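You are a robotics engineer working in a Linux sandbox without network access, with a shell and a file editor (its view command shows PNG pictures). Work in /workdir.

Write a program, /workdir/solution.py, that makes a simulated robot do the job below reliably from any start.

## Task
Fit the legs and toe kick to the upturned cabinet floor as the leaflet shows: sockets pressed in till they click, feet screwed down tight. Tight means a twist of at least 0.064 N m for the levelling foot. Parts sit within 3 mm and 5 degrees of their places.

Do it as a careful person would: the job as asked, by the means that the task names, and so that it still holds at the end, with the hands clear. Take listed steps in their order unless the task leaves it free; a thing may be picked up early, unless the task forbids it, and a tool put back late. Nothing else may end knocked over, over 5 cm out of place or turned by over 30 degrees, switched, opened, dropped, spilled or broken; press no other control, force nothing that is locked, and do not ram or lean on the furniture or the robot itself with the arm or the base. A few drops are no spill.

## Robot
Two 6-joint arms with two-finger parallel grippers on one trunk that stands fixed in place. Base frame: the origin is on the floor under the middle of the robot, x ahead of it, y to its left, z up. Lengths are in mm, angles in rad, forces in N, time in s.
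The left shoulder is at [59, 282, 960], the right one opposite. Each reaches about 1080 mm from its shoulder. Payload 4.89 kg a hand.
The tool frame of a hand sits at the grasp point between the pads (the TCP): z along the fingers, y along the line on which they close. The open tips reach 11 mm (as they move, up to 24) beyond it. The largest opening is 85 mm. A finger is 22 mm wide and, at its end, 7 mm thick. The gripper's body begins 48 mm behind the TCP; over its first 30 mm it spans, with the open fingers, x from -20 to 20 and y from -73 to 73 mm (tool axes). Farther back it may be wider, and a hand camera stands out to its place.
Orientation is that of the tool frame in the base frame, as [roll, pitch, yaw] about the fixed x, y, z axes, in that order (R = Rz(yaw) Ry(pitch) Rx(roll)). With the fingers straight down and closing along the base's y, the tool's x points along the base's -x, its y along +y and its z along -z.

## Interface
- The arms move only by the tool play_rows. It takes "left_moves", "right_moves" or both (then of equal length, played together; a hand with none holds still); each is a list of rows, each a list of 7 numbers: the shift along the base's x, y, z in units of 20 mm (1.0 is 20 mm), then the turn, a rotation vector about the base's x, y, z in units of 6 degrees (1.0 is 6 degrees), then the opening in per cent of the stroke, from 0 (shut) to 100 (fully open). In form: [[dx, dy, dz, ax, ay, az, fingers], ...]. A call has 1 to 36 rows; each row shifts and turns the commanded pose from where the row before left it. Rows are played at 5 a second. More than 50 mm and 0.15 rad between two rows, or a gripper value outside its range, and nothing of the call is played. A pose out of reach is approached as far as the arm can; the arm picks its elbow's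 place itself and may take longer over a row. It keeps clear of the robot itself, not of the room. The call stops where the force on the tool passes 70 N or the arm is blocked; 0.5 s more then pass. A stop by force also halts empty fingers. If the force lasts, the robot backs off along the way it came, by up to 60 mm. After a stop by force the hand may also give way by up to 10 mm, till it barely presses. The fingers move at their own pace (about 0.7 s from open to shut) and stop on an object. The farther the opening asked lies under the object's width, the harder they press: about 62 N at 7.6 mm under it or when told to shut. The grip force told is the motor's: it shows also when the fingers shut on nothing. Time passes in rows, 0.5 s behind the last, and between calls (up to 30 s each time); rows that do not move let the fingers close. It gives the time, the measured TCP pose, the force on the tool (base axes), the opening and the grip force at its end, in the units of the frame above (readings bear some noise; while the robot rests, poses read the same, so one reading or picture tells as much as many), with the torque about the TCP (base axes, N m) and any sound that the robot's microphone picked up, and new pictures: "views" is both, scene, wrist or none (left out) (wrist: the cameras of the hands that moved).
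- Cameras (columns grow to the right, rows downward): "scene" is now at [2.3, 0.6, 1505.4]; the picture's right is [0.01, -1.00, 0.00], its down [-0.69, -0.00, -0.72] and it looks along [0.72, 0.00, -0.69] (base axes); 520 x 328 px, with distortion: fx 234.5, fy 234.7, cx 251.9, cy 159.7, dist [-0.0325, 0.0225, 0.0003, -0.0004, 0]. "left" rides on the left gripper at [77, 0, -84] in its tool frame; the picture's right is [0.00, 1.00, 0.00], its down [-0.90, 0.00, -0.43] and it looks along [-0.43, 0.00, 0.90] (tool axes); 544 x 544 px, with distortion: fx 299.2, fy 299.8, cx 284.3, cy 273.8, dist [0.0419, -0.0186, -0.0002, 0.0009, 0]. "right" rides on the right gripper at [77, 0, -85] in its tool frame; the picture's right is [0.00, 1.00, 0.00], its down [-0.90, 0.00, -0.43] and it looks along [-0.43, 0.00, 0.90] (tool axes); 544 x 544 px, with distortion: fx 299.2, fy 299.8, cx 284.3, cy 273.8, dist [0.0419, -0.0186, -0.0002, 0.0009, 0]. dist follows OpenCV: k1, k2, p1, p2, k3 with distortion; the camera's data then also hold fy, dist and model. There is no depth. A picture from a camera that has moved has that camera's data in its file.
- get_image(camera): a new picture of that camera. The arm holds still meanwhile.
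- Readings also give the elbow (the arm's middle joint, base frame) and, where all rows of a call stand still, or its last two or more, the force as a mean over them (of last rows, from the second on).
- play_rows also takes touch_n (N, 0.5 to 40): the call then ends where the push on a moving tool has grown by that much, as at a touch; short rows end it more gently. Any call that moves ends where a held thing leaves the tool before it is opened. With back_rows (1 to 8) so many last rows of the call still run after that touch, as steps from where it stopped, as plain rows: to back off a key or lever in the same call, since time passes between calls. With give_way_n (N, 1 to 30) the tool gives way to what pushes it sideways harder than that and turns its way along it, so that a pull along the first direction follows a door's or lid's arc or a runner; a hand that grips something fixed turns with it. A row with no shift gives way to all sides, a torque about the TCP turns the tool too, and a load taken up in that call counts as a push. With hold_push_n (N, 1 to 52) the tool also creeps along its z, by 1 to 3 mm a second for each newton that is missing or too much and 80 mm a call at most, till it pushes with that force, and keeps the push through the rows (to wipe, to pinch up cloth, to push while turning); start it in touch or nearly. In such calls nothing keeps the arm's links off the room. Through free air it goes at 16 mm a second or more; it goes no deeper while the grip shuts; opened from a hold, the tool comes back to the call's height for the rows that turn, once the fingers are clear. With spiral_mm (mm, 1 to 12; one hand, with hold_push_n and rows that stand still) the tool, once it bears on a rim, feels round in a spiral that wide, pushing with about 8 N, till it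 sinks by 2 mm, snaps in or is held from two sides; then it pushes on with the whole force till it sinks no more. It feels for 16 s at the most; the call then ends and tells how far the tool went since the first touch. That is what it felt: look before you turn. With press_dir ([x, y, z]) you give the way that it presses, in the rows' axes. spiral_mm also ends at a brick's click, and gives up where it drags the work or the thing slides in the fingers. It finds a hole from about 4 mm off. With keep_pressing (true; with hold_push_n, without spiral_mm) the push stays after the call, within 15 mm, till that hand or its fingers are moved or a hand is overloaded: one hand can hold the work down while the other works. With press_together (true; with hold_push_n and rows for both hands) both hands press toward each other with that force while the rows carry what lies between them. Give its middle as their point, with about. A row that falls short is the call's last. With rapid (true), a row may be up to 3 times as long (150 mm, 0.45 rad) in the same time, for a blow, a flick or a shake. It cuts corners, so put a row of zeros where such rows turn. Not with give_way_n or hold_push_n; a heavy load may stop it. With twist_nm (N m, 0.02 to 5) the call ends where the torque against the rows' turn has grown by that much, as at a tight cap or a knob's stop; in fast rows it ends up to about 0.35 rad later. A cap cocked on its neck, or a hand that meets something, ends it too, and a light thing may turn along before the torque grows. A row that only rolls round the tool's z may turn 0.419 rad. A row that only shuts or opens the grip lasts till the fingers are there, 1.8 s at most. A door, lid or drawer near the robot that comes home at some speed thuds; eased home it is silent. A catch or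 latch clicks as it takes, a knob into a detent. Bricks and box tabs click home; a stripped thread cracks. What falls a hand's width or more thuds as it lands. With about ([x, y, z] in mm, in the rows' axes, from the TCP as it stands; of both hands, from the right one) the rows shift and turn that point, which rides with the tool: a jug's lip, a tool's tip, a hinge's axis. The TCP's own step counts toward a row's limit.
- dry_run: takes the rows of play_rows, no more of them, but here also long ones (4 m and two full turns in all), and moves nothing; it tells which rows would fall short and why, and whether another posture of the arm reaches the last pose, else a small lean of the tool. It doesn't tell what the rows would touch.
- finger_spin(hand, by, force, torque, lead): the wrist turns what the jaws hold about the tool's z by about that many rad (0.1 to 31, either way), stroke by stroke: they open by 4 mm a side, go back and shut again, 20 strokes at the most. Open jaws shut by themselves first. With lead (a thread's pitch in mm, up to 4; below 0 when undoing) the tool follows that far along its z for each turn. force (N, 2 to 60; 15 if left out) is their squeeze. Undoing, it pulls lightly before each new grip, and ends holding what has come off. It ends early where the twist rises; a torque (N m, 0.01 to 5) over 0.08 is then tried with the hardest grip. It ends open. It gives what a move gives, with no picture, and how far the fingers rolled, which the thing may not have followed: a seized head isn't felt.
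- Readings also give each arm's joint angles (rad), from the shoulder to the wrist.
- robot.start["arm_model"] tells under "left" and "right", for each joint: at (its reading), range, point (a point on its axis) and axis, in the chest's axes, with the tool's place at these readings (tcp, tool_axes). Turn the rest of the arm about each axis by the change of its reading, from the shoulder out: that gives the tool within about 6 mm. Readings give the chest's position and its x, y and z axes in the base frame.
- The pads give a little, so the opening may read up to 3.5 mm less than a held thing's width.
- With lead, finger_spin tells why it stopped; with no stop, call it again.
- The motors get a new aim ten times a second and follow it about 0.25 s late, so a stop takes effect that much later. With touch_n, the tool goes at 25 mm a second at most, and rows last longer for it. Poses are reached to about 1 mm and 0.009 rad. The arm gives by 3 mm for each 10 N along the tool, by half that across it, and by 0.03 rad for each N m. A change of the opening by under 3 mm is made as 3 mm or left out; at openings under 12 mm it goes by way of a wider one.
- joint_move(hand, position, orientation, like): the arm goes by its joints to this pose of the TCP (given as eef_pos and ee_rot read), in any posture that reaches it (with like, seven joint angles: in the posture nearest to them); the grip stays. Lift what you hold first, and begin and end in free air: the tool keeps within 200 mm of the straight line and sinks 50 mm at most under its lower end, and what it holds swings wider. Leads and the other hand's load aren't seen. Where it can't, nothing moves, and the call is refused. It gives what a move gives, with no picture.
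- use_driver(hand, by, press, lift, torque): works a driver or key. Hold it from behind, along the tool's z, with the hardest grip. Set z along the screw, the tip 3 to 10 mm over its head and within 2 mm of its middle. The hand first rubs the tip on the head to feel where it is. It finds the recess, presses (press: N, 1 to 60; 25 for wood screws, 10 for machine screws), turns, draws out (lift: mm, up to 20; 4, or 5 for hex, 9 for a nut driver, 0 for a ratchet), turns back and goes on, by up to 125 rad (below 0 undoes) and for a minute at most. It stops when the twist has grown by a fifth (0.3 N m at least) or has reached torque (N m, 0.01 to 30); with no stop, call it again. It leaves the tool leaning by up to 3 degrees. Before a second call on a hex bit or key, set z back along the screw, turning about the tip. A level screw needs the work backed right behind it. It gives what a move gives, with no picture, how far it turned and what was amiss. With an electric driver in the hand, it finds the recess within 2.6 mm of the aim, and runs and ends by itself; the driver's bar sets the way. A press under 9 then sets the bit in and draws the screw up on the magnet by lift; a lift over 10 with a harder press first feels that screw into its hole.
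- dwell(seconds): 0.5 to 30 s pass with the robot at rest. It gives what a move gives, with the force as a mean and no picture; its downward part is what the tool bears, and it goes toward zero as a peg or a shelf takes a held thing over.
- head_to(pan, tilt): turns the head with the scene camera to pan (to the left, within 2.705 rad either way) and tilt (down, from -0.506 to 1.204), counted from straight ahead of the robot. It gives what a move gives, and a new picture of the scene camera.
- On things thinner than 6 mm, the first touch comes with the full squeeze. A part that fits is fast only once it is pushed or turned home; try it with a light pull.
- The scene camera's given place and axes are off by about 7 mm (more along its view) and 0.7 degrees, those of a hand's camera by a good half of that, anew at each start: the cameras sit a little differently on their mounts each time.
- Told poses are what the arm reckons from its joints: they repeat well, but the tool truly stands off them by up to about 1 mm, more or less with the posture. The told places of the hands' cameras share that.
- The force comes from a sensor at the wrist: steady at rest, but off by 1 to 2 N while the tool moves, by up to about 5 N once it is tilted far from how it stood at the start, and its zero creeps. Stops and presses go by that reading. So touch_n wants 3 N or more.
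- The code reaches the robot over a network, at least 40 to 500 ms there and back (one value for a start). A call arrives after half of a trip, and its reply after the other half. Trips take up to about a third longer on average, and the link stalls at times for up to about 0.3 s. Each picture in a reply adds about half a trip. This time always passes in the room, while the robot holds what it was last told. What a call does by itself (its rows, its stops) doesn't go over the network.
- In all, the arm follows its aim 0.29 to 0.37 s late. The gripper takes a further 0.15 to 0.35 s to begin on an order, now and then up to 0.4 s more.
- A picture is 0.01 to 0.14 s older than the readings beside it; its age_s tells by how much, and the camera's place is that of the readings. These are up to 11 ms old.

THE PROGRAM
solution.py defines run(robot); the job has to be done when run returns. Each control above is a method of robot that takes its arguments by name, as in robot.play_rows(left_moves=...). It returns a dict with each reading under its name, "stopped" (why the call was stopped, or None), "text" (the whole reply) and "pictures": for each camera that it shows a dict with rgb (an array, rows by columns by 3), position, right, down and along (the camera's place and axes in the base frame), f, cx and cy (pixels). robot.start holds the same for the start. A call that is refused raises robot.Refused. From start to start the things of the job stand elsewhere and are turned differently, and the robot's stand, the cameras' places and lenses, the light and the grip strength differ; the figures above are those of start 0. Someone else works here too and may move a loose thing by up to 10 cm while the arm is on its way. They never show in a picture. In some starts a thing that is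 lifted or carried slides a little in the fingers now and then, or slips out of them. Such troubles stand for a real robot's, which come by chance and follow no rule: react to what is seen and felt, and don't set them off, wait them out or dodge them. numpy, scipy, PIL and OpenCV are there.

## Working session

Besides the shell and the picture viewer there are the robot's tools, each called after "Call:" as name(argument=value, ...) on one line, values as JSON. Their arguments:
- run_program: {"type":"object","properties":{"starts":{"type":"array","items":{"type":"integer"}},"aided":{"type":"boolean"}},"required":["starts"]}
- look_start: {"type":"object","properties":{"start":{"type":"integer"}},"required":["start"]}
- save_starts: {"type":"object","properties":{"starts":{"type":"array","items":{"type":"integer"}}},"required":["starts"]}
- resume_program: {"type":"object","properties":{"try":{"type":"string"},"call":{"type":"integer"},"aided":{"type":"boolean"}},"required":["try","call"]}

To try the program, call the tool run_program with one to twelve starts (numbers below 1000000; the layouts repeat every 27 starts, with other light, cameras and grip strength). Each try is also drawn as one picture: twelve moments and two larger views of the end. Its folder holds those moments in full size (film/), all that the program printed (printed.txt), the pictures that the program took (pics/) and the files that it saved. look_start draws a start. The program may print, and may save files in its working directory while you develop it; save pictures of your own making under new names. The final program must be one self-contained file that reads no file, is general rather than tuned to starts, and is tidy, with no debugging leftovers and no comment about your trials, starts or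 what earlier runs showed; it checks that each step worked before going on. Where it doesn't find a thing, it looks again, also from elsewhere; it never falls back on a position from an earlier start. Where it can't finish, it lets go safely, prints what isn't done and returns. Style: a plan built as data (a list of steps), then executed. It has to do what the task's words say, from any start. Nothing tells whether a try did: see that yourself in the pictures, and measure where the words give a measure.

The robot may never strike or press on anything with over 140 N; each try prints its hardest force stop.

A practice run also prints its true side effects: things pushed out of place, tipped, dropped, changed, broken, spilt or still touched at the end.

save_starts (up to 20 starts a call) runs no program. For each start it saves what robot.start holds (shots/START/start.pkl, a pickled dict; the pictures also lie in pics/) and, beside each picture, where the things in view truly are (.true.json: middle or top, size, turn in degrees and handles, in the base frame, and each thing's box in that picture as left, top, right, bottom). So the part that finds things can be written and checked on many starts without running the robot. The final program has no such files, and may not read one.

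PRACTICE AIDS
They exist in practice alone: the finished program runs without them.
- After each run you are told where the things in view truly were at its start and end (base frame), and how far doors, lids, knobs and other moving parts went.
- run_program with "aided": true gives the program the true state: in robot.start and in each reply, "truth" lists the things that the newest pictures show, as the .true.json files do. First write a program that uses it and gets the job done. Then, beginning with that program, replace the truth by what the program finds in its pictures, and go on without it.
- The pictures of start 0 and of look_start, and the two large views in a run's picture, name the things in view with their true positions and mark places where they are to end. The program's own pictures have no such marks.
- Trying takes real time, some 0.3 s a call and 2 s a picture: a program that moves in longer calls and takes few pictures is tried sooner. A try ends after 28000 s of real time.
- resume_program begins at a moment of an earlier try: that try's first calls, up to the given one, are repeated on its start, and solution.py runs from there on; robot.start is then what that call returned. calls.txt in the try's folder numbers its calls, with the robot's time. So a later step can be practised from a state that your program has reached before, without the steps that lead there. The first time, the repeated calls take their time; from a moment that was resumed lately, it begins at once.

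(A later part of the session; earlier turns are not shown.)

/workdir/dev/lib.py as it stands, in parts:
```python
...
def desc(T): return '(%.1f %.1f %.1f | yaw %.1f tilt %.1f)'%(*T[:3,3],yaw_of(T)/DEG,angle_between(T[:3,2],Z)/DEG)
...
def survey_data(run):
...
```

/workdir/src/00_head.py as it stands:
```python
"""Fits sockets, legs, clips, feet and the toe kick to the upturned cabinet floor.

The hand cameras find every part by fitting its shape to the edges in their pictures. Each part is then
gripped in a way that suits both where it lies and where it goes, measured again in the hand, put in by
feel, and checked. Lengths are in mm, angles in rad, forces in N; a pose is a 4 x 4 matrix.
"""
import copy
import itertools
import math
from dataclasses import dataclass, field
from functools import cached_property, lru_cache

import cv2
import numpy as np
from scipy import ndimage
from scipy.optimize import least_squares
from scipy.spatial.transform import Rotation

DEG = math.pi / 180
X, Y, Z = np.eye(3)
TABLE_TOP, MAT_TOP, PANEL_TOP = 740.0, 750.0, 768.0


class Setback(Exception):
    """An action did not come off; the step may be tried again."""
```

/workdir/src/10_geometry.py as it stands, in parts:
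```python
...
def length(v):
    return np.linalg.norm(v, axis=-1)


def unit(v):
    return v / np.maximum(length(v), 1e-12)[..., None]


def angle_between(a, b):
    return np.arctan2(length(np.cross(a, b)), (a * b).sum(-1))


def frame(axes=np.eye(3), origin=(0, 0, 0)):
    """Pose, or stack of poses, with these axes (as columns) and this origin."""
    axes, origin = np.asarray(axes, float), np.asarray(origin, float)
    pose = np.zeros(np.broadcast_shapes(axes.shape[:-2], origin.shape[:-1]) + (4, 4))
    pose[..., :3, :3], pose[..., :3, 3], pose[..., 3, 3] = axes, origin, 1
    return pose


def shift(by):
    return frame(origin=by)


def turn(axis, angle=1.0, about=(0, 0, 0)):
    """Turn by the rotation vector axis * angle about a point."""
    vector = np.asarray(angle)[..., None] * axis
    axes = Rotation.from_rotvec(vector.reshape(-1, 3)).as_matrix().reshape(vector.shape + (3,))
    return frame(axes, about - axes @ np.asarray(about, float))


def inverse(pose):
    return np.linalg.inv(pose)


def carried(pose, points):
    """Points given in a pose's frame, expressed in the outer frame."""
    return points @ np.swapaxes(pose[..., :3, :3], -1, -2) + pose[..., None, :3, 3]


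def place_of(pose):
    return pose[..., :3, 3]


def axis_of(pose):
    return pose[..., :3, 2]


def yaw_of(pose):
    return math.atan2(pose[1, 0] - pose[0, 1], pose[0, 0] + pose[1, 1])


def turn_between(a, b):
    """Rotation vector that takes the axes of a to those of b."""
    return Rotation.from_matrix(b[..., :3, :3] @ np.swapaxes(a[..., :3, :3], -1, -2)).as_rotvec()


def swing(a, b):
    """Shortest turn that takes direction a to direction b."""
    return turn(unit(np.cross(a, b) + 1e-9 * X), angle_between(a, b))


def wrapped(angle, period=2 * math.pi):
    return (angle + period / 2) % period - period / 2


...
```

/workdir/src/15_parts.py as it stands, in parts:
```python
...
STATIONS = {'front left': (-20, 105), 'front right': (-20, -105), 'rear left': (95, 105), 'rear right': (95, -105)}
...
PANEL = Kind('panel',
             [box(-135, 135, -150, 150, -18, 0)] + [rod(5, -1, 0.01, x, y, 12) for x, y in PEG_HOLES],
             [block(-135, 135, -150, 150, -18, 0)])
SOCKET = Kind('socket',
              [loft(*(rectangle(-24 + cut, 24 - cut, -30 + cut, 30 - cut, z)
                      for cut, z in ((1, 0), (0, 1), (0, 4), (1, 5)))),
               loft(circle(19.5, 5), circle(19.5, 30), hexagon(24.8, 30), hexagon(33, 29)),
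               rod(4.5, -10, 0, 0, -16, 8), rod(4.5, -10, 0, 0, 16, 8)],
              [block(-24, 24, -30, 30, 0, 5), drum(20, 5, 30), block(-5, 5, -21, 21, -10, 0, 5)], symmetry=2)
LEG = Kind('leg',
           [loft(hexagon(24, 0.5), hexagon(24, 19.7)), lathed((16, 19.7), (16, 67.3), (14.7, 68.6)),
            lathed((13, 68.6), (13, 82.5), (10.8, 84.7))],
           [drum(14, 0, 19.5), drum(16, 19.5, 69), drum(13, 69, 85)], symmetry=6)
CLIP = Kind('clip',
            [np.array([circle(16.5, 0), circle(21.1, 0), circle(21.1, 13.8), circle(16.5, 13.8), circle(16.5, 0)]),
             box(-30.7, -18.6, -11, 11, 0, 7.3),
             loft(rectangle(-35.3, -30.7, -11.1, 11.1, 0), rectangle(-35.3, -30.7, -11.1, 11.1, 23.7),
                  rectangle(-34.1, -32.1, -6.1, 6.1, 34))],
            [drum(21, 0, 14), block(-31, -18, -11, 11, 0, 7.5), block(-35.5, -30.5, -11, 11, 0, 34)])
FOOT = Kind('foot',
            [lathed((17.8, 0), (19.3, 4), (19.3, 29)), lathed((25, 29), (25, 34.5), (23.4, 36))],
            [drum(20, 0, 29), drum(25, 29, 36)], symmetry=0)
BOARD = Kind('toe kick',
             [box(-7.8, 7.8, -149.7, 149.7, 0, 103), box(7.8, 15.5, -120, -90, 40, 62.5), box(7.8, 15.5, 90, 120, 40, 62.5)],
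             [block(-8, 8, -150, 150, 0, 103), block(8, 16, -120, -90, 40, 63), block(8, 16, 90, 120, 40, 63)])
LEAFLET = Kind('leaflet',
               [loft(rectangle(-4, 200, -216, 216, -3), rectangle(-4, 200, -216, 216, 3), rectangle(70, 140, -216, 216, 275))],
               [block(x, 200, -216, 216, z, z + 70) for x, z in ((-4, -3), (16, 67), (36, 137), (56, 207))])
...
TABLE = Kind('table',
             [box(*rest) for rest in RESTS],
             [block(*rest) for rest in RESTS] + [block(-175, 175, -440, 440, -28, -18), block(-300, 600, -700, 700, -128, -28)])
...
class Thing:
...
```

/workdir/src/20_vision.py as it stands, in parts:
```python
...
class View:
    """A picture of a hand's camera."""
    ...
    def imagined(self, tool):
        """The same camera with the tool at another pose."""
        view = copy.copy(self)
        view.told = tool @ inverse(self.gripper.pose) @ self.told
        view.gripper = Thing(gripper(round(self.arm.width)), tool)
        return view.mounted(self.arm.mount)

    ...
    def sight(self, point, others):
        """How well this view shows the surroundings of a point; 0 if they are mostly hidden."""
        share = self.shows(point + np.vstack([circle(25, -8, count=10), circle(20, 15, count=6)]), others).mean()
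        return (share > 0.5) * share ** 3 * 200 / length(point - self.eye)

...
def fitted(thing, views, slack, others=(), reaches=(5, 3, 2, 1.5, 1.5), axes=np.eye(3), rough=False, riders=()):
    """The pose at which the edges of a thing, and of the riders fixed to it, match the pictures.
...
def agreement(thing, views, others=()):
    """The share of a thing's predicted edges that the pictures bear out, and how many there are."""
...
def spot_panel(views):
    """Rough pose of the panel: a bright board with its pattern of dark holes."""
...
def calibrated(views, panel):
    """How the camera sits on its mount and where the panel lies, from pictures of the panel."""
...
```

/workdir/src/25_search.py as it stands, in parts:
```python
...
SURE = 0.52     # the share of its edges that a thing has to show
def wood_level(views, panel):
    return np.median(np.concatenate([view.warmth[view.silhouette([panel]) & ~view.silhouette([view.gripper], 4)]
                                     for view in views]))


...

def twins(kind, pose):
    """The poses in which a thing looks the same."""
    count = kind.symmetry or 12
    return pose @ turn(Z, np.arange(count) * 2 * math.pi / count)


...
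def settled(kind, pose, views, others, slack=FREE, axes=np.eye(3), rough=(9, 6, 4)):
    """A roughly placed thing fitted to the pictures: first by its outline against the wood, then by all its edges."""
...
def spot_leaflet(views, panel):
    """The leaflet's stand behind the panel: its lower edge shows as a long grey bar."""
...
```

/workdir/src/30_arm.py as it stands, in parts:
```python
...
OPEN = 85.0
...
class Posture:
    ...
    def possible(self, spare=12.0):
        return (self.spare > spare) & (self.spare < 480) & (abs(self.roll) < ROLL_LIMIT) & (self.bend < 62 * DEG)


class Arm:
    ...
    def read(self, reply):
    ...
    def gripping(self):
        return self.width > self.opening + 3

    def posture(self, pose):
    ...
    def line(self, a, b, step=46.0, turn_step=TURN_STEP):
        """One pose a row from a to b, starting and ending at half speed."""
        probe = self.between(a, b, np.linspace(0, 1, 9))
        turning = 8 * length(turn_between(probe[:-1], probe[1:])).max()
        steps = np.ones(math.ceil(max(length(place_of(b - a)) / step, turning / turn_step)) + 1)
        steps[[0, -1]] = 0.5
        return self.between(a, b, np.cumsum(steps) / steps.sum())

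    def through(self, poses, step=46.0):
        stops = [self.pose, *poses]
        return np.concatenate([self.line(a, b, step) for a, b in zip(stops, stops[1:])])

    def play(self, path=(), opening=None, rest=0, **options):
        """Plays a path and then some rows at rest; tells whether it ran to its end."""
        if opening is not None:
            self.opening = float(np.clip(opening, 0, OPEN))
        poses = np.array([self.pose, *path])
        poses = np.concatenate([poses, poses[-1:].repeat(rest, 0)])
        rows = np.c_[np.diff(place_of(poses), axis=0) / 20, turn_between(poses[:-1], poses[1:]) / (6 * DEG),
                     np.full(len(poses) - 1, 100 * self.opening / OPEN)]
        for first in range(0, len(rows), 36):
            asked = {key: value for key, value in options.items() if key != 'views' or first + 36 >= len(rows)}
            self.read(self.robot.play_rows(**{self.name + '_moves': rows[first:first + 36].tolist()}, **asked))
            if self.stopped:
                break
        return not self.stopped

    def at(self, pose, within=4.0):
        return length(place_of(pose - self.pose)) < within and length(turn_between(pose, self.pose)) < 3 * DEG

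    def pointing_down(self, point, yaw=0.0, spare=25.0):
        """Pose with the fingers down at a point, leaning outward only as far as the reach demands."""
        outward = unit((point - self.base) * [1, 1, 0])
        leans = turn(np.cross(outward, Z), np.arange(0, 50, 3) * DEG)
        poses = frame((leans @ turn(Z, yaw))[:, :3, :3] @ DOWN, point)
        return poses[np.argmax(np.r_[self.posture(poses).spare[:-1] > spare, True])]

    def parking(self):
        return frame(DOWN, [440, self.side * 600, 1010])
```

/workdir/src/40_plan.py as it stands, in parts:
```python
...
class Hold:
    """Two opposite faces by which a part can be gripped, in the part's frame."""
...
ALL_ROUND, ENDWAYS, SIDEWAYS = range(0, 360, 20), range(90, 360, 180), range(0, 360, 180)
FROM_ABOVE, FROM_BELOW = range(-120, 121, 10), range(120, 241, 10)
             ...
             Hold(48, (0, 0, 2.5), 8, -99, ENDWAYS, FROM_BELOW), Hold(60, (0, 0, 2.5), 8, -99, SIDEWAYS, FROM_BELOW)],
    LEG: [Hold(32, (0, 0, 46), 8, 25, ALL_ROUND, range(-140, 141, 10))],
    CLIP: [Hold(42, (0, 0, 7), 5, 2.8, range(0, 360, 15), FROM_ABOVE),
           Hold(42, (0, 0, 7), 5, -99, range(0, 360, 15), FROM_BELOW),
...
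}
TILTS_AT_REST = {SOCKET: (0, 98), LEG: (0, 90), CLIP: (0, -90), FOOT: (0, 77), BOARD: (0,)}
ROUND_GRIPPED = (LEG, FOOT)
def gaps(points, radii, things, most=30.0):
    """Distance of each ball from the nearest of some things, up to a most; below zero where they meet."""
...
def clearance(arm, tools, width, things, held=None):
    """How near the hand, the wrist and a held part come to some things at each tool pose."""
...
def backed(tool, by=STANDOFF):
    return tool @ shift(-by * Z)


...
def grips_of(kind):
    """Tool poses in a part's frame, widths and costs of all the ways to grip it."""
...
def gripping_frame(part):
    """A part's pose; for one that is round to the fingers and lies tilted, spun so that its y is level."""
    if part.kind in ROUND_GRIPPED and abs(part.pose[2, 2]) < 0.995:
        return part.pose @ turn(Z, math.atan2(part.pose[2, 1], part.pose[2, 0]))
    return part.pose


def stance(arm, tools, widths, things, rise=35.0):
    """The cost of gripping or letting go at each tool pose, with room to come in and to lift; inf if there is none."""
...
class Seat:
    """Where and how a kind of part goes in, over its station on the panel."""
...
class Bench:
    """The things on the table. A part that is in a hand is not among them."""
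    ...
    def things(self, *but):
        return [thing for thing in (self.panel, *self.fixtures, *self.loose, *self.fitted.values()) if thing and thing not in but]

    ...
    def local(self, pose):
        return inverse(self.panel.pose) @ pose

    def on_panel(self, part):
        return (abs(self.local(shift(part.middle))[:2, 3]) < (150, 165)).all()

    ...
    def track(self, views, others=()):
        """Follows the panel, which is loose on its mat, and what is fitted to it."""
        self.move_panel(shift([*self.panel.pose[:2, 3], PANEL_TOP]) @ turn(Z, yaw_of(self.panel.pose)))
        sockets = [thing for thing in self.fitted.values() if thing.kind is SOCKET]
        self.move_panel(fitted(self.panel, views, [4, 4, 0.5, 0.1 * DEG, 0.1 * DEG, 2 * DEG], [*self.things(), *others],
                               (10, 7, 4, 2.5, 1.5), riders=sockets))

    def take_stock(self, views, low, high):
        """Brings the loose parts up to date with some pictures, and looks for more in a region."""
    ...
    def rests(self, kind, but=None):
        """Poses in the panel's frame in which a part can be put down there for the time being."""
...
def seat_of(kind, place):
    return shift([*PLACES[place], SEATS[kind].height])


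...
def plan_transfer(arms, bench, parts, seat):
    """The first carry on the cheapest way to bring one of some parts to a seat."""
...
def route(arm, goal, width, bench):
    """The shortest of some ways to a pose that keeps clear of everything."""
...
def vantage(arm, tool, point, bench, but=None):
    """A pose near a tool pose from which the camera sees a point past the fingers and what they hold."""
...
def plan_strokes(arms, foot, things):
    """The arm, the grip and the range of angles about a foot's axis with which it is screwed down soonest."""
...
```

```bash
cd /workdir; python - <<'EOF'
p='src/00_head.py'; s=open(p).read()
s=s.replace('''    """An action did not come off; the step may be tried again."""
''','''    """An action did not come off. The step may be tried again, after a look around the point, if one is given."""

    def __init__(self, what, point=None):
        super().__init__(what)
        self.point = point
''').replace("from dataclasses import dataclass, field","from dataclasses import dataclass")
open(p,'w').write(s)
p='src/25_search.py'; s=open(p).read()
s=s.replace('''def twins(kind, pose):
    """The poses in which a thing looks the same."""
    count = kind.symmetry or 12
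''','''def twins(kind, pose, count=None):
    """The poses in which a thing looks the same, or so many spins of it."""
    count = count or kind.symmetry or 12
''')
open(p,'w').write(s.rstrip()+'\n\n\n')
p='src/15_parts.py'; s=open(p).read(); open(p,'w').write(s.rstrip()+'\n\n\n')
p='src/30_arm.py'; s=open(p).read()
a=s.index('    def play('); b=s.index('    def at(')
s=s[:a]+'''    def play(self, path=(), opening=None, rest=0, look=False, **options):
        """Plays a path and then some rows at rest, with one opening or one a row; tells whether it ran to its end."""
        poses = np.array([self.pose, *path])
        poses = np.concatenate([poses, poses[-1:].repeat(rest + 3 * look, 0)])
        openings = np.broadcast_to(np.clip(self.opening if opening is None else opening, 0, OPEN), len(poses) - 1)
        self.opening = openings[-1]
        rows = np.c_[np.diff(place_of(poses), axis=0) / 20, turn_between(poses[:-1], poses[1:]) / (6 * DEG), 100 * openings / OPEN]
        for first in range(0, len(rows), 36):
            views = {'views': 'wrist'} if look and first + 36 >= len(rows) else {}
            self.read(self.robot.play_rows(**{self.name + '_moves': rows[first:first + 36].tolist()}, **options, **views))
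            if self.stopped:
                break
        return not self.stopped

    def relax(self, free):
        """Gives way until the force on the tool is again what it was in free air."""
        for _ in range(5):
            push, along = self.force - free, axis_of(self.pose)
            if length(push) < 3:
                break
            self.play([shift(0.14 * (push + along * (push @ along))) @ self.pose], rest=1)

'''+s[b:]
open(p,'w').write(s)
EOF
cat > src/50_job.py <<'EOF'
# ---------------------------------------------------------------- the job

NEAR = np.array([4, 4, 1.2, 3 * DEG, 3 * DEG, 10 * DEG])
THERE = 0.42        # a thing is still there if a close look shows this share of its edges
PRESS = 48.0
TIGHT = 0.15


class Job:
    def __init__(self, robot):
        self.robot = robot
        self.arms = self.left, self.right = Arm(robot, 'left'), Arm(robot, 'right')
        self.bench = Bench()
        self.overviews = {}
        self.attempt = 0

    def carry_out(self, step):
        setback = None
        for self.attempt in range(8):
            try:
                if setback:
                    self.recover(setback)
                step.action(self, *step.arguments)
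                return True
            except (Setback, self.robot.Refused) as error:
                setback = error
        print(f'Gave up: {setback}.')
        return False

    def recover(self, setback):
        """Empties the hands, and looks again where things are not as they were thought to be."""
        for arm in self.arms:
            if arm.held:
                self.put_down(arm, self.bench.rests(arm.held.kind))
        if getattr(setback, 'point', None) is not None:
            self.look_around(setback.point)

    def withdraw(self):
        """Sets down what is still held and takes both hands clear."""
        for arm in sorted(self.arms, key=lambda arm: -arm.pose[0, 3]):
            try:
                if arm.held:
                    self.put_down(arm, self.bench.rests(arm.held.kind))
                self.drive(arm, arm.parking())
            except (Setback, self.robot.Refused):
                if arm.held:
                    arm.play(arm.through([shift(-250 * Z) @ arm.pose], step=4), touch_n=4)
                    arm.play(opening=arm.width + PLAY, rest=1)
                arm.play(arm.through([backed(arm.pose, 100)]))

    # ------------------------------------------------------------ moving

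    def drive(self, arm, goal, opening=None, look=False):
        if look or not arm.at(goal, 1):
            arm.play(route(arm, goal, max(arm.width, opening or 0), self.bench), opening, rest=int(not look), look=look)
            self.check_grip(arm)
            if not arm.at(goal):
                raise Setback(f'the {arm.name} hand was stopped on its way', place_of(arm.pose))

    def travel(self, arm, goal, opening=None, look=False):
        """The same, with the other arm out of the way."""
        other = self.left if arm is self.right else self.right
        if not other.at(other.parking(), 30):
            self.drive(other, other.parking())
        self.drive(arm, goal, opening, look)

    def check_grip(self, arm):
        if arm.held and not arm.gripping():
            lost, arm.held = arm.load(), None
            arm.play(arm.through([backed(arm.pose, 40)]))
            raise Setback(f'a {lost.kind.name} slipped out of the fingers', lost.middle)

    def nearer_arm(self, point):
        return self.left if point[1] > self.bench.panel.pose[1, 3] else self.right

    # ------------------------------------------------------------ looking

    def look_from(self, arm, point, yaw=0.0):
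        """A picture with the fingers down at a point, or as near to it as the hand may go."""
        for back in range(0, 400, 30):
            pose = arm.pointing_down(point + back * unit((arm.base - point) * [1, 1, 0]), yaw)
            if pose[2, 2] < -0.85 and arm.posture(pose).possible() and clearance(arm, pose, OPEN, self.bench.things()) > MARGIN:
                break
        self.travel(arm, pose, OPEN, look=True)
        return arm.view

    def find_panel(self, name):
        """Finds the panel, and from it how this hand's camera sits on its mount."""
        arm = getattr(self, name)
        x, y = ((690, 20), (620, 130), (720, -90))[self.attempt % 3]
        views = [self.look_from(arm, np.array([x, arm.side * y, 975]))]
        panel = spot_panel(views)
        views += [self.look_from(arm, place_of(panel) + [x, arm.side * y, z], arm.side * yaw * DEG)
                  for x, y, z, yaw in ((-60, 20, 182, 90), (-10, 100, 182, -90), (-20, 110, 132, -20))]
        mount, pose = calibrated(views, panel)
        if agreement(Thing(PANEL, pose), views)[0] < SURE:
            raise Setback('the panel is not in sight')
        arm.mount, arm.wood, self.overviews[arm] = mount, wood_level(views, Thing(PANEL, pose)), views[2:]
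        self.bench.panel, self.bench.fixtures = Thing(PANEL, pose), [Thing(TABLE, pose)]

    def look_over_side(self, name):
        arm = getattr(self, name)
        self.overviews[arm] += [self.look_from(arm, place_of(self.bench.panel.pose) + [x, arm.side * y, 192])
                                for x, y in ((-110, 480), (10, 490), (130, 480), (120, 270), (10, 250), (-110, 250))]

    def list_parts(self):
        bench = self.bench
        bench.fixtures.append(spot_leaflet(sum(self.overviews.values(), []), bench.panel.pose))
        for arm in self.arms:
            corners = place_of(bench.panel.pose) + [[-230, arm.side * 140, 0], [350, arm.side * 570, 0]]
            bench.take_stock(self.overviews.pop(arm), corners.min(0), corners.max(0))

    def look_around(self, point):
        """Takes stock anew within a hand's length or two of a point."""
        arm = self.nearer_arm(point)
        views = [self.look_from(arm, np.array([point[0] + x, point[1] + y, 965]))
                 for x, y in ((-60, -70), (-60, 70), (70, 70), (70, -70))]
        self.bench.track(views)
        self.bench.take_stock(views, point - 200, point + 200)

    def spare_parts(self, kind):
        """The loose parts of a kind, searching the table if none is known; one that lies on the panel goes first."""
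        bench = self.bench
        points = bench.unexplained[::-1] + [place_of(bench.panel.pose) + [x, y, 0]
                                            for y in (0, 260, -260, 480, -480) for x in (-90, 150)]
        while not (parts := [part for part in bench.loose if part.kind is kind]):
            if not points:
                raise Setback(f'no {kind.name} is in sight')
            self.look_around(points[0])
            points = [point for point in points if length((point - points[0])[:2]) > 90]
        return [part for part in parts if bench.on_panel(part)][:1] or parts

    def behold(self, arm, part, slack=NEAR):
        """Measures a part anew in the arm's newest picture; gives the move that takes it there."""
        seen = settled(part.kind, part.pose, [arm.view], self.bench.things(part), slack)
        if seen.merit < THERE:
            raise Setback(f'a {part.kind.name} is not where it was', part.middle)
        if angle_between(axis_of(seen.pose), Z) < 2.5 * DEG:
            seen.pose = shift(seen.middle) @ swing(axis_of(seen.pose), Z) @ shift(-seen.middle) @ seen.pose
        before, part.pose = part.pose, seen.pose
        spin = yaw_of(inverse(before) @ part.pose) if part.kind in ROUND_GRIPPED else 0.0
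        return part.pose @ turn(Z, -spin) @ inverse(before)

    def behold_whole(self, arm, part):
        """The same from far enough off to see both ends of a long part."""
        self.look_from(arm, part.middle + [-70, 0, 180])
        return self.behold(arm, part)

    def check_neighbours(self, arm, part):
        for other in self.bench.loose:
            others = self.bench.things(other)
            if other is not part and length(other.middle - part.middle) < 130 and arm.view.sight(other.middle, others) > 0.6:
                if settled(other.kind, other.pose, [arm.view], others, NEAR).merit < 0.7 * THERE:
                    raise Setback(f'a {other.kind.name} is not where it was', other.middle)

    def gauge(self, arm):
        """Measures how the held part sits in the fingers, which it can do only between the pads."""
        load, closing = arm.load(), arm.pose[:3, 1]
        across = unit(np.cross(closing, axis_of(load.pose)))
        axes = np.c_[across, closing, np.cross(across, closing)]
        slack = [3, 0.5, 3, 0.7 * DEG, 5 * DEG, (0.4 if load.kind is BOARD else 10) * DEG]

        def best_of(poses):
            return max((settled(load.kind, pose, [arm.view], self.bench.things(), slack, axes, rough=(6,)) for pose in poses),
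                       key=lambda thing: thing.merit)

        seen = best_of([load.pose])
        if seen.merit < SURE:
            seen = best_of([seen.pose] + [shift(axes @ [x, 0, z]) @ turn(closing, tilt * DEG, place_of(arm.pose)) @ load.pose
                                          for x, z in ((0, 0), (0, -6), (-5, 0), (5, 0)) for tilt in (0, -10, 10, -22, 22)])
        if load.kind is LEG:
            seen = best_of(seen.pose @ turn(Z, np.arange(0, 60, 10) * DEG))
        if seen.merit < THERE:
            raise Setback(f'the {load.kind.name} does not sit in the fingers as it should')
        arm.held.pose = inverse(arm.pose) @ seen.pose

    # ------------------------------------------------------------ handling

    def grip(self, arm, part, tool, width):
        """Takes a last look at a part, feels in along the fingers and closes them; gives the part's pose in the hand."""
        if part.kind is BOARD:
            tool = self.behold_whole(arm, part) @ tool
        self.travel(arm, backed(tool), width + PLAY, look=True)
        tool = self.behold(arm, part) @ tool
        self.check_neighbours(arm, part)
        if clearance(arm, tool, width + PLAY, self.bench.things(part)) < -1:
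            raise Setback(f'there is no room to grip the {part.kind.name} this way')
        arm.play(arm.through([backed(tool, 50)]), rest=1)
        if not arm.play(arm.line(backed(tool, 50), tool, step=4.5), touch_n=5):
            short = length(place_of(tool - arm.pose))
            arm.play(arm.through([backed(arm.pose, 2 if short < 4 else STANDOFF)]))
            if short >= 4:
                raise Setback(f'the fingers met something on their way to a {part.kind.name}', part.middle)
        in_hand = inverse(arm.pose) @ part.pose
        arm.play(opening=width - SQUEEZE, rest=3)
        if not arm.gripping() or arm.width > width + 7:
            self.open_and_leave(arm, width)
            raise Setback(f'the fingers did not close on the {part.kind.name}', part.middle)
        return in_hand

    def open_and_leave(self, arm, width):
        arm.play(opening=max(width + PLAY, arm.width + 6), rest=1)
        arm.play(arm.through([backed(arm.pose)], step=25), look=True)

    def pick_up(self, transfer):
        arm, part = transfer.arm, transfer.part
        arm.held = Thing(part.kind, self.grip(arm, part, transfer.tool, transfer.width))
        self.bench.loose.remove(part)
        lifts = shift(np.arange(25, 111, 5)[:, None] * Z)
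        low = ((gaps(carried(lifts @ part.pose, part.kind.cloud), 0, self.bench.things()).min(1) < 10)[:-1]
               & arm.posture(lifts @ arm.pose).possible()[1:])
        arm.play(arm.through([lifts[np.argmin(np.r_[low, False])] @ arm.pose], step=8))
        self.check_grip(arm)

    def aim(self, arm, targets, entry):
        """The best of the tool poses that put the held part at one of some poses in the panel's frame."""
        tools = self.bench.panel.pose @ targets @ inverse(arm.held.pose)
        costs = stance(arm, tools, np.full(len(tools), round(arm.width)), self.bench.things(), entry)
        if not np.isfinite(costs).any():
            raise Setback(f'the {arm.held.kind.name} cannot be set down as it is held')
        return tools[np.argmin(costs + 0.3 * length(turn_between(arm.pose, tools)))]

    def line_up(self, arm, targets, seat, support=None):
        """Measures the held part and its place in one picture and brings it over it; gives the tool pose that puts it in."""
        bench, above = self.bench, shift(seat.entry * Z)
        tool = self.aim(arm, targets, seat.entry)
        rim = np.array([*arm.load(tool).pose[:2, 3], PANEL_TOP + seat.rim])
        self.travel(arm, vantage(arm, above @ tool, rim + 9 * Z, bench), look=True)
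        self.gauge(arm)
        bench.track([arm.view], [arm.load()])
        tool = self.aim(arm, targets, seat.entry)
        if support:
            seen = fitted(support, [arm.view], [1, 1, 0.2, 0.4 * DEG, 0.4 * DEG, DEG], [*bench.things(), arm.load()], (3, 2, 1.5))
            tool = shift((carried(seen @ inverse(support.pose), rim[None])[0] - rim) * [1, 1, 0]) @ tool
        self.travel(arm, above @ tool)
        return tool

    def lower(self, arm, tool, height, beyond=3.0):
        """Lowers the held part along its way until it bears; tells how far short of the tool pose it stays."""
        arm.play(arm.line(shift(height * Z) @ tool, shift(-beyond * Z) @ tool, step=3), touch_n=4)
        self.check_grip(arm)
        return arm.pose[2, 3] - tool[2, 3]

    def let_go(self, arm):
        """Opens the hand, leaves, and measures the part where it was left."""
        part, arm.held = arm.load(), None
        self.bench.loose.append(part)
        self.open_and_leave(arm, arm.width)
        self.bench.track([arm.view])
        self.behold(arm, part)
        if part.kind is BOARD:
            self.behold_whole(arm, part)
            self.bench.track([arm.view])
        return part

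    def put_down(self, arm, rests):
        """Leaves the held part on the panel, in one of some poses."""
        kind = arm.held.kind
        self.check_grip(arm)
        if not len(rests):
            raise Setback(f'there is no room to put the {kind.name} down')
        targets = np.concatenate([twins(kind, rest, 18 if kind in ROUND_GRIPPED else None) for rest in rests])
        tool = self.line_up(arm, targets, Seat(0, 12, 0))
        free = arm.force
        self.lower(arm, tool, 12, beyond=8)
        arm.relax(free)
        self.let_go(arm)

    def insert(self, arm, kind, tool):
        """Feels the held part into its seat; tells whether it is home."""
        def push(force, rows, **options):
            arm.play(rest=rows, hold_push_n=force, press_dir=[0, 0, -1], **options)
            heard.append(arm.heard)
            arm.relax(free)
            self.check_grip(arm)
            return arm.pose[2, 3] - tool[2, 3]

        free, heard = arm.force, []
        entered = 8.0 if kind is SOCKET else 2.0
        short = self.lower(arm, tool, SEATS[kind].entry)
        heard.append(arm.heard)
        if short > entered:
            short = push(10, 6)
        if short > entered:
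            short = push(12, 6, spiral_mm=3)
        if kind is not SOCKET:
            return short < entered
        for force in (PRESS, 52):
            if short < entered and not any('snap' in sound for sound in heard):
                short = push(force, 10)
        return any('snap' in sound for sound in heard)

    def put_in(self, arm, kind, place):
        seat, bench = SEATS[kind], self.bench
        for _ in range(3):
            tool = self.line_up(arm, twins(kind, seat_of(kind, place)), seat, bench.fitted.get((seat.support, place)))
            if self.insert(arm, kind, tool):
                break
            arm.play(arm.through([shift(seat.entry * Z) @ tool], step=6))
            self.check_grip(arm)
        else:
            raise Setback(f'the {kind.name} does not go in')
        self.let_go(arm)

    def accept(self, kind, place):
        """Books a part that is seen to sit in its seat; tells whether there is one."""
        bench, seat = self.bench, seat_of(kind, place)
        for part in bench.loose:
            error = inverse(seat) @ bench.local(part.pose)
            spin = wrapped(yaw_of(error), 2 * math.pi / (kind.symmetry or 360))
            if (part.kind is kind and length(place_of(error)) < 2.6 and angle_between(axis_of(error), Z) < 5 * DEG
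                    and abs(spin) < (4 if kind in (SOCKET, BOARD) else 31) * DEG):
                bench.loose.remove(part)
                part.pose = bench.panel.pose @ seat @ turn(Z, spin * (kind is CLIP))
                bench.fitted[kind, place] = part
                return True
        return False

    # ------------------------------------------------------------ steps

    def fit(self, kind, place):
        """Brings a part to its seat, by way of rests on the panel where one grip will not do."""
        for _ in range(5):
            if self.accept(kind, place):
                return
            parts = self.spare_parts(kind)
            transfer = plan_transfer(self.arms, self.bench, parts, seat_of(kind, place))
            if not np.isfinite(transfer.cost):
                raise Setback(f'no {kind.name} can be reached', parts[0].middle)
            self.pick_up(transfer)
            if transfer.rest is None:
                self.put_in(transfer.arm, kind, place)
            else:
                self.put_down(transfer.arm, transfer.rest[None])
        raise Setback(f'the {kind.name} does not stay in its place')

    def tighten(self, place):
        """Screws a foot down in strokes about its own axis until the wrist feels the twist."""
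        bench, foot, width = self.bench, self.bench.fitted[FOOT, place], HOLDS[FOOT][0].width
        arm, grip, middle, span, step = plan_strokes(self.arms, foot, bench.things(foot))
        first, last = middle + span / 2, middle - span / 2

        def tools(angles, turns):
            return shift(place_of(foot.pose) - np.multiply.outer(turns, Z) * PITCH / (2 * math.pi)) @ turn(Z, angles) @ grip

        self.grip(arm, foot, tools(first, 0), width)
        unloaded, angle, turned, feeling = arm.torque[2], first, 0.0, 0
        surely_loose = min(bench.local(foot.pose)[2, 3] - FOOT_SCREWED, 9) / PITCH * 2 * math.pi - 2.3
        while not (feeling and arm.torque[2] - unloaded > TIGHT) and turned < 30:
            if angle - last < 0.06:
                way = tools(np.linspace(angle, first, math.ceil(span / step) + 1)[1:], turned)
                arm.play([arm.pose, *way], [width + PLAY + 3] * (len(way) + 2) + [width - SQUEEZE], rest=2)
                unloaded, angle = arm.torque[2], first
            if not arm.gripping():
                break
            by, pace = (0.04, 0.04) if feeling else (surely_loose - turned, step) if surely_loose - turned > 0.2 else (3.0, 0.07)
            by = min(by, angle - last)
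            parts = np.linspace(0, by, math.ceil(by / pace) + 1)[1:]
            ran = arm.play(tools(angle - parts, turned + parts + 2.0), rest=3 * bool(feeling), twist_nm=0.3 if feeling else 0.09)
            reached = middle + wrapped(yaw_of(arm.pose @ inverse(grip)) - middle)
            angle, turned, feeling = reached, turned + angle - reached, max(feeling - 1, 0) if ran else 8
        tight = arm.torque[2] - unloaded > TIGHT
        foot.pose = shift(-turned * PITCH / (2 * math.pi) * Z) @ foot.pose
        self.open_and_leave(arm, width)
        bench.track([arm.view])
        self.behold(arm, foot, NEAR * [1, 1, 2, 1, 1, 1])
        if not tight or bench.local(foot.pose)[2, 3] > FOOT_SCREWED + 1.8:
            raise Setback('the foot is not down tight')

    def straighten(self, place):
        """Turns a clip on its leg until its tongue faces the front."""
        bench, clip = self.bench, self.bench.fitted[CLIP, place]
        for _ in range(4):
            arm = self.nearer_arm(clip.middle)
            tongue = carried(clip.pose, np.array([[-40, 0, 25]]))[0]
            self.travel(arm, vantage(arm, arm.pointing_down(tongue + 60 * Z), tongue, bench, clip), OPEN, look=True)
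            bench.track([arm.view])
            self.behold(arm, clip, [0.5, 0.5, 0.5, 0.3 * DEG, 0.3 * DEG, 15 * DEG])
            if abs(yaw_of(bench.local(clip.pose))) < 3 * DEG:
                return
            grips, widths, costs = grips_of(CLIP)
            poses = np.array([clip.pose, bench.panel.pose @ seat_of(CLIP, place)])[:, None] @ grips
            costs = costs + stance(arm, poses, widths, bench.things(clip), 0).sum(0)
            if not np.isfinite(costs.min()):
                break
            self.grip(arm, clip, poses[0, costs.argmin()], widths[costs.argmin()])
            back = turn(Z, -yaw_of(bench.local(clip.pose)), place_of(clip.pose))
            arm.play(arm.line(arm.pose, back @ arm.pose, turn_step=0.03), rest=1)
            clip.pose = back @ clip.pose
            self.open_and_leave(arm, widths[costs.argmin()])
        raise Setback('the clip does not face the front')


@dataclass(frozen=True)
class Step:
    name: str
    action: object
    arguments: tuple = ()


FAR_FROM_LEFT_FIRST = ('rear right', 'rear left', 'front right', 'front left')
FAR_FROM_RIGHT_FIRST = ('rear left', 'rear right', 'front left', 'front right')
FRONT = ('front right', 'front left')
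PLAN = [
    Step('find the panel with the right camera', Job.find_panel, ('right',)),
    Step('look over the right side', Job.look_over_side, ('right',)),
    Step('find the panel with the left camera', Job.find_panel, ('left',)),
    Step('look over the left side', Job.look_over_side, ('left',)),
    Step('list the parts', Job.list_parts),
    *(Step(f'press in the {place} socket', Job.fit, (SOCKET, place)) for place in FAR_FROM_LEFT_FIRST),
    *(Step(f'put in the {place} leg', Job.fit, (LEG, place)) for place in FAR_FROM_RIGHT_FIRST),
    *(Step(f'slide on the {place} clip', Job.fit, (CLIP, place)) for place in FRONT),
    *(Step(f'set on the {place} foot', Job.fit, (FOOT, place)) for place in FAR_FROM_RIGHT_FIRST),
    *(Step(f'screw down the {place} foot', Job.tighten, (place,)) for place in sorted(STATIONS, key=lambda place: 'left' in place)),
    *(Step(f'straighten the {place} clip', Job.straighten, (place,)) for place in FRONT),
    Step('slide the toe kick down on the tongues', Job.fit, (BOARD, 'front')),
]


def run(robot):
    job = Job(robot)
    undone = list(itertools.dropwhile(job.carry_out, PLAN))
    job.withdraw()
    for step in undone:
        print(f'Not done: {step.name}.')
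EOF
cat > dev/t10.py <<'EOF'
# offline planner test on survey data: simulate perfect execution
exec(open('/workdir/dev/lib.py').read())
class R:
    start={'stopped':None}
for side,y in (('left',600),('right',-600)):
    R.start.update({side+'_ee_rot':[np.pi,0,np.pi],side+'_eef_pos':[440,y,1010],side+'_force':[0,0,0],side+'_torque':[0,0,0],side+'_grip_width':85})
def bench_of(st):
    f=f'/tmp/bench{st}.pkl'; K={k.name:k for k in (SOCKET,LEG,CLIP,FOOT,BOARD,LEAFLET,TABLE,PANEL)}
    D,T=survey_data(f'010_start{st}'); b=Bench(); b.panel=Thing(PANEL,D['left'][1]); b.fixtures=[Thing(TABLE,D['left'][1])]
    b.fixtures.append(spot_leaflet(D['left'][0][2:]+D['right'][0][2:],b.panel.pose))
    if os.path.exists(f): b.loose=[Thing(K[n],p,m) for n,p,m in pickle.load(open(f,'rb'))]
    else:
        for side,s in (('left',1),('right',-1)):
            c=place_of(b.panel.pose)+[[-230,s*140,0],[350,s*570,0]]; b.take_stock(D[side][0][2:],c.min(0),c.max(0))
        pickle.dump([(t.kind.name,t.pose,t.merit) for t in b.loose],open(f,'wb'))
        print(st,'found',''.join(str(sum(t.kind is k for t in b.loose)) for k in (SOCKET,LEG,CLIP,FOOT,BOARD)),'min %.2f'%min(t.merit for t in b.loose),'unexpl',len(b.unexplained))
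    return b,D
lean=lambda T:angle_between(axis_of(T),-Z)/DEG
if __name__=='__main__':
  for st in map(int,sys.argv[1:]):
    b,D=bench_of(st); job=Job(R); job.bench=b; out=[]; t0=time.time()
    for a in job.arms: a.view=View(D[a.name][0][-1].picture,a); a.view.gripper=D[a.name][0][-1].gripper
    for step in PLAN[5:]:
      try:
        if step.action is Job.fit:
            kind,place=step.arguments; s=''
            for _ in range(4):
                tr=plan_transfer(job.arms,b,job.spare_parts(kind),seat_of(kind,place)); a=tr.arm
                assert np.isfinite(tr.cost),'inf'
                a.width=tr.width; route(a,backed(tr.tool),tr.width+12,b)
                b.loose.remove(tr.part); a.held=Thing(kind,inverse(tr.tool)@tr.part.pose); a.pose=shift(35*Z)@tr.tool
                if tr.rest is None: tg,seat=twins(kind,seat_of(kind,place)),SEATS[kind]
                else: tg,seat=twins(kind,tr.rest,18 if kind in ROUND_GRIPPED else None),Seat(0,12,0)
                tool=job.aim(a,tg,seat.entry); rim=np.array([*a.load(tool).pose[:2,3],PANEL_TOP+seat.rim+9])
                v=vantage(a,shift(seat.entry*Z)@tool,rim,b); route(a,v,a.width,b); a.pose=v; route(a,shift(seat.entry*Z)@tool,a.width,b)
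                sg=a.view.imagined(v).sight(rim,b.things()+[a.load()])
                b.loose.append(a.load(tool)); a.held=None; a.pose=backed(tool)
                s+='%s%.0f>%.0f'%(a.name[0].upper(),lean(tr.tool),lean(tool))+('' if sg>0.6 else '[s%.1f]'%sg)+('' if tr.rest is None else '+')
                if job.accept(kind,place): break
            out.append(kind.name[0]+':'+s)
        elif step.action is Job.tighten:
            foot=b.fitted[FOOT,step.arguments[0]]; a,g,m,sp,_=plan_strokes(job.arms,foot,b.things(foot)); foot.pose=shift(-9*Z)@foot.pose
            out.append('T:%s%.0f/%.1f'%(a.name[0].upper(),lean(g),sp))
      except (Setback,AssertionError) as e:
        out.append('FAIL %s: %s'%(step.name,e)); break
    print(st,place_of(b.panel.pose)[:2].round(),'%.0fs'%(time.time()-t0),' '.join(out),flush=True)
EOF
python dev/t10.py 1 2 4 5 6 8 > /tmp/a.txt 2>&1 & python dev/t10.py 11 12 13 14 17 20 > /tmp/b.txt 2>&1; wait; cat /tmp/a.txt /tmp/b.txt
```

```text
Still running in the background as job /tmp/bash_jobs.1000/853caed7aa0e (pid 3253).
```

```bash
cat /tmp/a.txt /tmp/b.txt; top -bn1 | head -12
```

```text
1 found 44241 min 0.61 unexpl 0
1 [774.  28.] 72s s:R11>10 s:L2>0 s:L1>0 s:L10>10 l:R30>30 l:R10>10 l:R10>10 l:R0>0 c:L10>10 c:L10>10 f:L9>10 f:R12>10 f:R8>10 f:R4>0 T:L0/5.6 T:R0/5.6 T:L0/5.6 T:L0/5.6 t:L0>0
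2 found 44241 min 0.56 unexpl 0
2 [774. -19.] 40s s:R0>0 s:L1>0 s:L3>0 s:L13>40 l:R20>20 l:R0>0 l:R0>0 FAIL put in the front right leg: inf
4 found 44241 min 0.68 unexpl 0
4 [774. -69.] 51s s:R1>0 s:L8>10 s:R10>10 s:L1>0 l:R10>10 l:R0>0 l:R0>0 FAIL put in the front right leg: inf
5 found 44241 min 0.65 unexpl 0
5 [826. -71.] 42s s:R10>10 s:L9>10 s:R10>10 s:L1>0 l:R20>20 l:R10>10 l:R10>10 FAIL put in the front right leg: inf
6 found 44241 min 0.62 unexpl 0
6 [824. -73.] 68s s:R10>10 s:L10>10 s:R9>10 s:L1>0 l:R20>20 l:R10>10 l:R0>0 l:R10>10 c:L10>10+R0>0 c:L20>20 f:R19>20 f:R10>10 f:R9>10 f:R19>40 T:R0/5.6 T:R5/3.0 T:L0/5.6 T:L25/2.1 t:L0>0
11 found 44241 min 0.70 unexpl 0
11 [776. -71.] 72s s:R7>20 s:L7>10 s:R17>10 s:L1>0 l:L11>10 l:R0>0 l:R0>0 l:R11>10 c:L10>10 c:L0>0 f:R10>10 f:R1>0 f:R0>0 f:R1>0 T:R0/5.6 T:R0/5.6 T:L0/5.6 T:L5/2.4 t:L0>0
12 found 44241 min 0.71 unexpl 0
12 [825. -70.] 46s s:R11>10 s:L9>10 s:R23>10 s:L19>20 l:R20>20 l:R10>10 l:R10>10 l:R10>10 c:L20>20 c:L1>0 f:L20>20 f:R10>10 f:R10>10 f:R1>0 T:R0/5.6 T:R5/2.8 T:L0/5.6 T:L25/2.1 t:L0>0
13 found 44241 min 0.70 unexpl 0
13 [825. -20.] 46s s:R20>20 s:L9>10 s:L7>20 s:L2>0 l:L20>20 l:R10>10 l:R10>10 FAIL put in the front right leg: inf
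14 found 44241 min 0.58 unexpl 0
14 [775.  28.] 63s s:R11>10 s:L0>0 s:L2>0 s:L15>10 l:L20>20 l:R0>0 l:R10>10 l:R0>0 c:L0>0 c:L0>0 f:L1>0 f:R10>10 f:R11>10 f:R7>30 T:L0/5.6 T:R0/5.6 T:L0/5.6 T:L0/5.6 t:L0>0
17 found 44241 min 0.67 unexpl 0
17 [775.  29.] 57s s:R10>10 s:L4>0 s:R31>20 s:L9>30 l:R30>30 l:R10>10 l:R11>10 FAIL put in the front right leg: inf
top - 14:20:20 up  2:21,  0 users,  load average: 2.89, 2.56, 1.55
Tasks: 84 total, 3 running, 81 sleep, 0 d-sleep, 0 stopped, 0 zombie
%Cpu(s):100.0 us,  0.0 sy,  0.0 ni,  0.0 id,  0.0 wa,  0.0 hi,  0.0 si,  0.0 st 
MiB Mem :   3984.7 total,   2838.6 free,   1100.4 used,    266.7 buff/cache     
MiB Swap:      0.0 total,      0.0 free,      0.0 used.   2884.4 avail Mem 

  PID USER      PR  NI    VIRT    RES    SHR S  %CPU  %MEM     TIME+ COMMAND
 3258 agent     20   0  836152 462676  58244 R  96.8  11.3   9:44.68 python3.13
 3259 agent     20   0  830744 456168  58212 R  96.8  11.2   9:46.76 python3.13
    1 root      10 -10   65604  13660  10052 S   0.0   0.3   0:28.46 process_a+
    2 root      20   0       0      0      0 S   0.0   0.0   0:00.00 kthreadd
    3 root      20   0       0      0      0 S   0.0   0.0   0:00.00 pool_work+
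```

```bash
cd /workdir; sleep 45; tail -n2 /tmp/a.txt /tmp/b.txt; cat > dev/t11.py <<'EOF'
__name__='x'; exec(open('/workdir/dev/t10.py').read())
for st in (2,4,5,13,17):
    b,D=bench_of(st); job=Job(R); job.bench=b
    leg=[t for t in b.loose if t.kind is LEG and abs(t.pose[2,2])<.5][0]
    grips,widths,gc=grips_of(LEG); a=job.right
    tools=gripping_frame(leg)@grips
    c=stance(a,tools,widths,b.things(leg)); beta=angle_between(axis_of(grips),-Z)/DEG
    print(st,leg.middle.round(),'axis',axis_of(leg.pose).round(2),len(grips),'ok',np.isfinite(c).sum(),[(round(beta[i]),round(lean(tools[i])),round(c[i],1)) for i in np.argsort(c)[:8] if np.isfinite(c[i])])
    rests=b.rests(LEG,leg); s=stance(a,(b.panel.pose@rests)[:,None]@grips,widths,b.things(leg))
    print('   rests',len(rests),np.isfinite(s).sum(1), 'common',np.isfinite(s+c).sum(1))
    g=twins(LEG,b.panel.pose@seat_of(LEG,'front right')); e=stance(a,g[:,None]@grips,widths,b.things(leg)).min(0); print('   end betas',np.unique(beta[np.isfinite(e)].round()))
EOF
python dev/t11.py
```

```text
==> /tmp/a.txt <==
6 found 44241 min 0.62 unexpl 0
6 [824. -73.] 68s s:R10>10 s:L10>10 s:R9>10 s:L1>0 l:R20>20 l:R10>10 l:R0>0 l:R10>10 c:L10>10+R0>0 c:L20>20 f:R19>20 f:R10>10 f:R9>10 f:R19>40 T:R0/5.6 T:R5/3.0 T:L0/5.6 T:L25/2.1 t:L0>0

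==> /tmp/b.txt <==
17 found 44241 min 0.67 unexpl 0
17 [775.  29.] 57s s:R10>10 s:L4>0 s:R31>20 s:L9>30 l:R30>30 l:R10>10 l:R11>10 FAIL put in the front right leg: inf
2 [ 995. -297.  756.] axis [ 0.98 -0.18  0.  ] 522 ok 0 []
   rests 24 [178 179 178 179 178 179 178 179 178 179 178 179  18   8  16  19  22  21  19   8  19  20  22  20] common [0 0 0 0 0 0 0 0 0 0 0 0 0 0 0 0 0 0 0 0 0 0 0 0]
   end betas [ 0. 10. 20. 30. 40. 50. 60.]
4 [ 991. -468.  756.] axis [ 1.    0.01 -0.  ] 522 ok 6 [(100, 10, np.float64(1.2)), (110, 20, np.float64(1.4)), (100, 10, np.float64(1.9)), (110, 20, np.float64(2.1)), (120, 30, np.float64(2.2)), (120, 30, np.float64(2.7))]
   rests 24 [192 187 192 187 192 187 192 187 192 187 192 187  18  16  18  20  22  22  19  16  19  21  22  21] common [0 0 0 0 0 0 0 0 0 0 0 0 0 0 0 0 0 0 0 0 0 0 0 0]
   end betas [ 0. 10. 20. 30. 40. 50. 60.]
5 [1090. -432.  756.] axis [ 1.   -0.07  0.01] 522 ok 0 []
   rests 24 [177 176 177 176 177 176 177 176 177 176 177 176  16  16  16  19  22  19  17  16  17  20  22  18] common [0 0 0 0 0 0 0 0 0 0 0 0 0 0 0 0 0 0 0 0 0 0 0 0]
   end betas [ 0. 10. 20. 30. 40. 50. 60.]
13 [1080. -356.  756.] axis [ 1.   -0.07  0.  ] 522 ok 1 [(120, 30, np.float64(2.9))]
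   rests 24 [166 166 166 166 166 166 166 166 166 166 166 166  16   7  16  17  22  19  17   7  17  18  22  18] common [0 0 0 0 0 0 0 0 0 0 0 0 0 0 0 0 0 0 0 0 0 0 0 0]
   end betas [ 0. 10. 20. 30. 40. 50. 60.]
17 [1021. -246.  757.] axis [0.99 0.11 0.02] 522 ok 0 []
   rests 24 [173 175 173 175 173 175 173 175 173 175 173 175  16   8  16  17  22  21  17   8  17  18  22  20] common [0 0 0 0 0 0 0 0 0 0 0 0 0 0 0 0 0 0 0 0 0 0 0 0]
   end betas [ 0. 10. 20. 30. 40. 50. 60.]
```

```bash
cd /workdir; cat /tmp/a.txt /tmp/b.txt | tail -n 30 | grep -E "^(8|20) "; python - <<'EOF'
p='src/40_plan.py'; s=open(p).read()
s=s.replace("""    LEG: [Hold(32, (0, 0, 46), 8, 25, ALL_ROUND, range(-140, 141, 10))],
""","""    LEG: [Hold(32, (0, 0, 46), 8, 25, ALL_ROUND, FROM_ABOVE),
          Hold(32, (0, 0, 28), 6, -99, SIDEWAYS, range(80, 281, 10), 0.3),
          Hold(25.5, (0, 0, 10), 6, -99, SIDEWAYS, range(80, 281, 10), 1.5)],
""").replace("{SOCKET: (0, 98), LEG: (0, 90), CLIP: (0, -90), FOOT: (0, 77), BOARD: (0,)}","{SOCKET: (0, 98, -98), LEG: (0, -90), CLIP: (0, -90), FOOT: (0, -77), BOARD: (0,)}")
open(p,'w').write(s)
EOF
python dev/t10.py 2 4 5 > /tmp/a.txt 2>&1 & python dev/t10.py 13 17 > /tmp/b.txt 2>&1; wait; cat /tmp/a.txt /tmp/b.txt
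```

```text
8 found 44241 min 0.68 unexpl 0
8 [776. -70.] 93s s:R0>0 s:L9>10 s:R9>10 s:L1>0 l:R10>10 l:R0>0 l:R0>0 l:R0>0 c:L10>10 c:L11>30 f:R9>10 f:R1>0 f:R0>0 f:R11>30 T:R0/5.6 T:R0/5.6 T:L0/5.6 T:L5/2.4 t:L0>0
20 found 44241 min 0.62 unexpl 0
20 [774. -69.] 93s s:R10>10 s:L8>10 s:R17>10 s:L9>10 l:R10>10 l:R0>0 l:R0>0 l:R0>0 c:R13>20 c:L1>0 f:R9>10 f:R1>0 f:R0>0 f:R1>0 T:R0/5.6 T:R0/5.6 T:L0/5.6 T:L5/2.6 t:L0>0
2 [774. -19.] 55s s:R0>0 s:L1>0 s:L3>0 s:L13>40 l:R20>20 l:R0>0 l:R0>0 FAIL put in the front right leg: inf
4 [774. -69.] 76s s:R1>0 s:L8>10 s:R10>10 s:L1>0 l:R10>10 l:R0>0 l:R0>0 l:R10>11+R40>50 c:L10>10 c:L11>0 f:R10>10 f:R1>0 f:R1>0 f:R1>0 T:R0/5.6 T:R0/5.6 T:L0/5.6 T:L5/2.6 t:L0>0
5 [826. -71.] 25s s:R10>10 s:L9>10 s:R10>10 s:L1>0 l:R20>20 l:R10>10 l:R10>10 l:R30>30+R40>50 c:L20>20 c:L10>10 f:L20>20 f:R10>10 f:R9>10 f:R1>0 T:R0/5.6 T:R5/2.8 T:L0/5.6 T:L25/2.1 t:L0>0
13 [825. -20.] 86s s:R20>20 s:L9>10 s:L7>20 s:L2>0 l:L20>20 l:R10>10 l:R10>10 l:R30>31+R40>50 c:L10>10 c:L27>10 f:L10>10 f:R10>10 f:R9>10 f:R19>20 T:R0/5.6 T:R10/2.3 T:L0/5.6 T:L15/2.1 t:L0>0
17 [775.  29.] 41s s:R10>10 s:L4>0 s:R31>20 s:L9>30 l:R30>30 l:R10>10 l:R11>10 FAIL put in the front right leg: inf
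```

```bash
cd /workdir; cat > dev/t11.py <<'EOF'
__name__='x'; exec(open('/workdir/dev/t10.py').read())
for st in (2,17):
    b,D=bench_of(st); job=Job(R); job.bench=b
    leg=[t for t in b.loose if t.kind is LEG and abs(t.pose[2,2])<.5][0]
    grips,widths,gc=grips_of(LEG); a=job.right
    tools=gripping_frame(leg)@grips; beta=angle_between(axis_of(grips),-Z)/DEG
    print(st,desc(b.local(leg.pose)),'leaflet',desc(b.local(b.fixtures[1].pose)))
    for i in np.flatnonzero((abs(tools[:,2,1])<0.1)&(lean(tools)<55)&a.posture(tools).possible()):
        print('  beta %.0f lean %.0f w %.0f z %.0f roll %.0f'%(beta[i],lean(tools[i]),widths[i],(inverse(leg.pose)@tools[i])[2,3],a.posture(tools[i]).roll/DEG),[round(float(clearance(a,tools[i],widths[i]+12,[t])),1) for t in b.fixtures+[b.panel]],round(float(clearance(a,tools[i],widths[i]+12,[t for t in b.loose if t.kind is FOOT])),1))
EOF
python dev/t11.py
```

```text
2 (179.2 -270.4 -12.2 | yaw -4.8 tilt 90.0) leaflet (196.0 -17.7 -25.0 | yaw -0.0 tilt 0.0)
  beta 120 lean 30 w 32 z 38 roll 9 [5.5, -18.6, 30.0] 30.0
  beta 110 lean 20 w 32 z 41 roll 10 [6.6, -21.7, 30.0] 30.0
  beta 100 lean 10 w 32 z 43 roll 10 [7.9, -27.9, 30.0] 30.0
  beta 140 lean 50 w 32 z 15 roll 8 [-22.8, -8.5, 30.0] 5.3
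  beta 130 lean 40 w 32 z 17 roll 9 [2.4, -14.4, 30.0] 29.3
  beta 120 lean 30 w 32 z 19 roll 10 [7.2, -17.3, 30.0] 30.0
  beta 110 lean 20 w 32 z 22 roll 10 [8.4, -16.0, 30.0] 30.0
  beta 100 lean 10 w 32 z 25 roll 10 [9.8, -17.2, 30.0] 30.0
17 (202.9 -280.4 -12.1 | yaw 3.1 tilt 88.9) leaflet (196.0 -0.5 -25.0 | yaw 0.0 tilt 0.0)
  beta 120 lean 31 w 32 z 38 roll -4 [6.3, -5.0, 30.0] 30.0
  beta 110 lean 21 w 32 z 41 roll -4 [7.4, -10.0, 30.0] 30.0
  beta 140 lean 51 w 32 z 15 roll -3 [-25.1, 4.6, 30.0] -3.0
  beta 130 lean 41 w 32 z 17 roll -4 [0.2, -0.3, 30.0] 30.0
  beta 120 lean 31 w 32 z 19 roll -4 [7.6, -0.8, 30.0] 30.0
  beta 110 lean 21 w 32 z 22 roll -4 [8.9, -2.5, 30.0] 30.0
  beta 100 lean 11 w 32 z 25 roll -4 [10.2, -9.7, 30.0] 30.0
```

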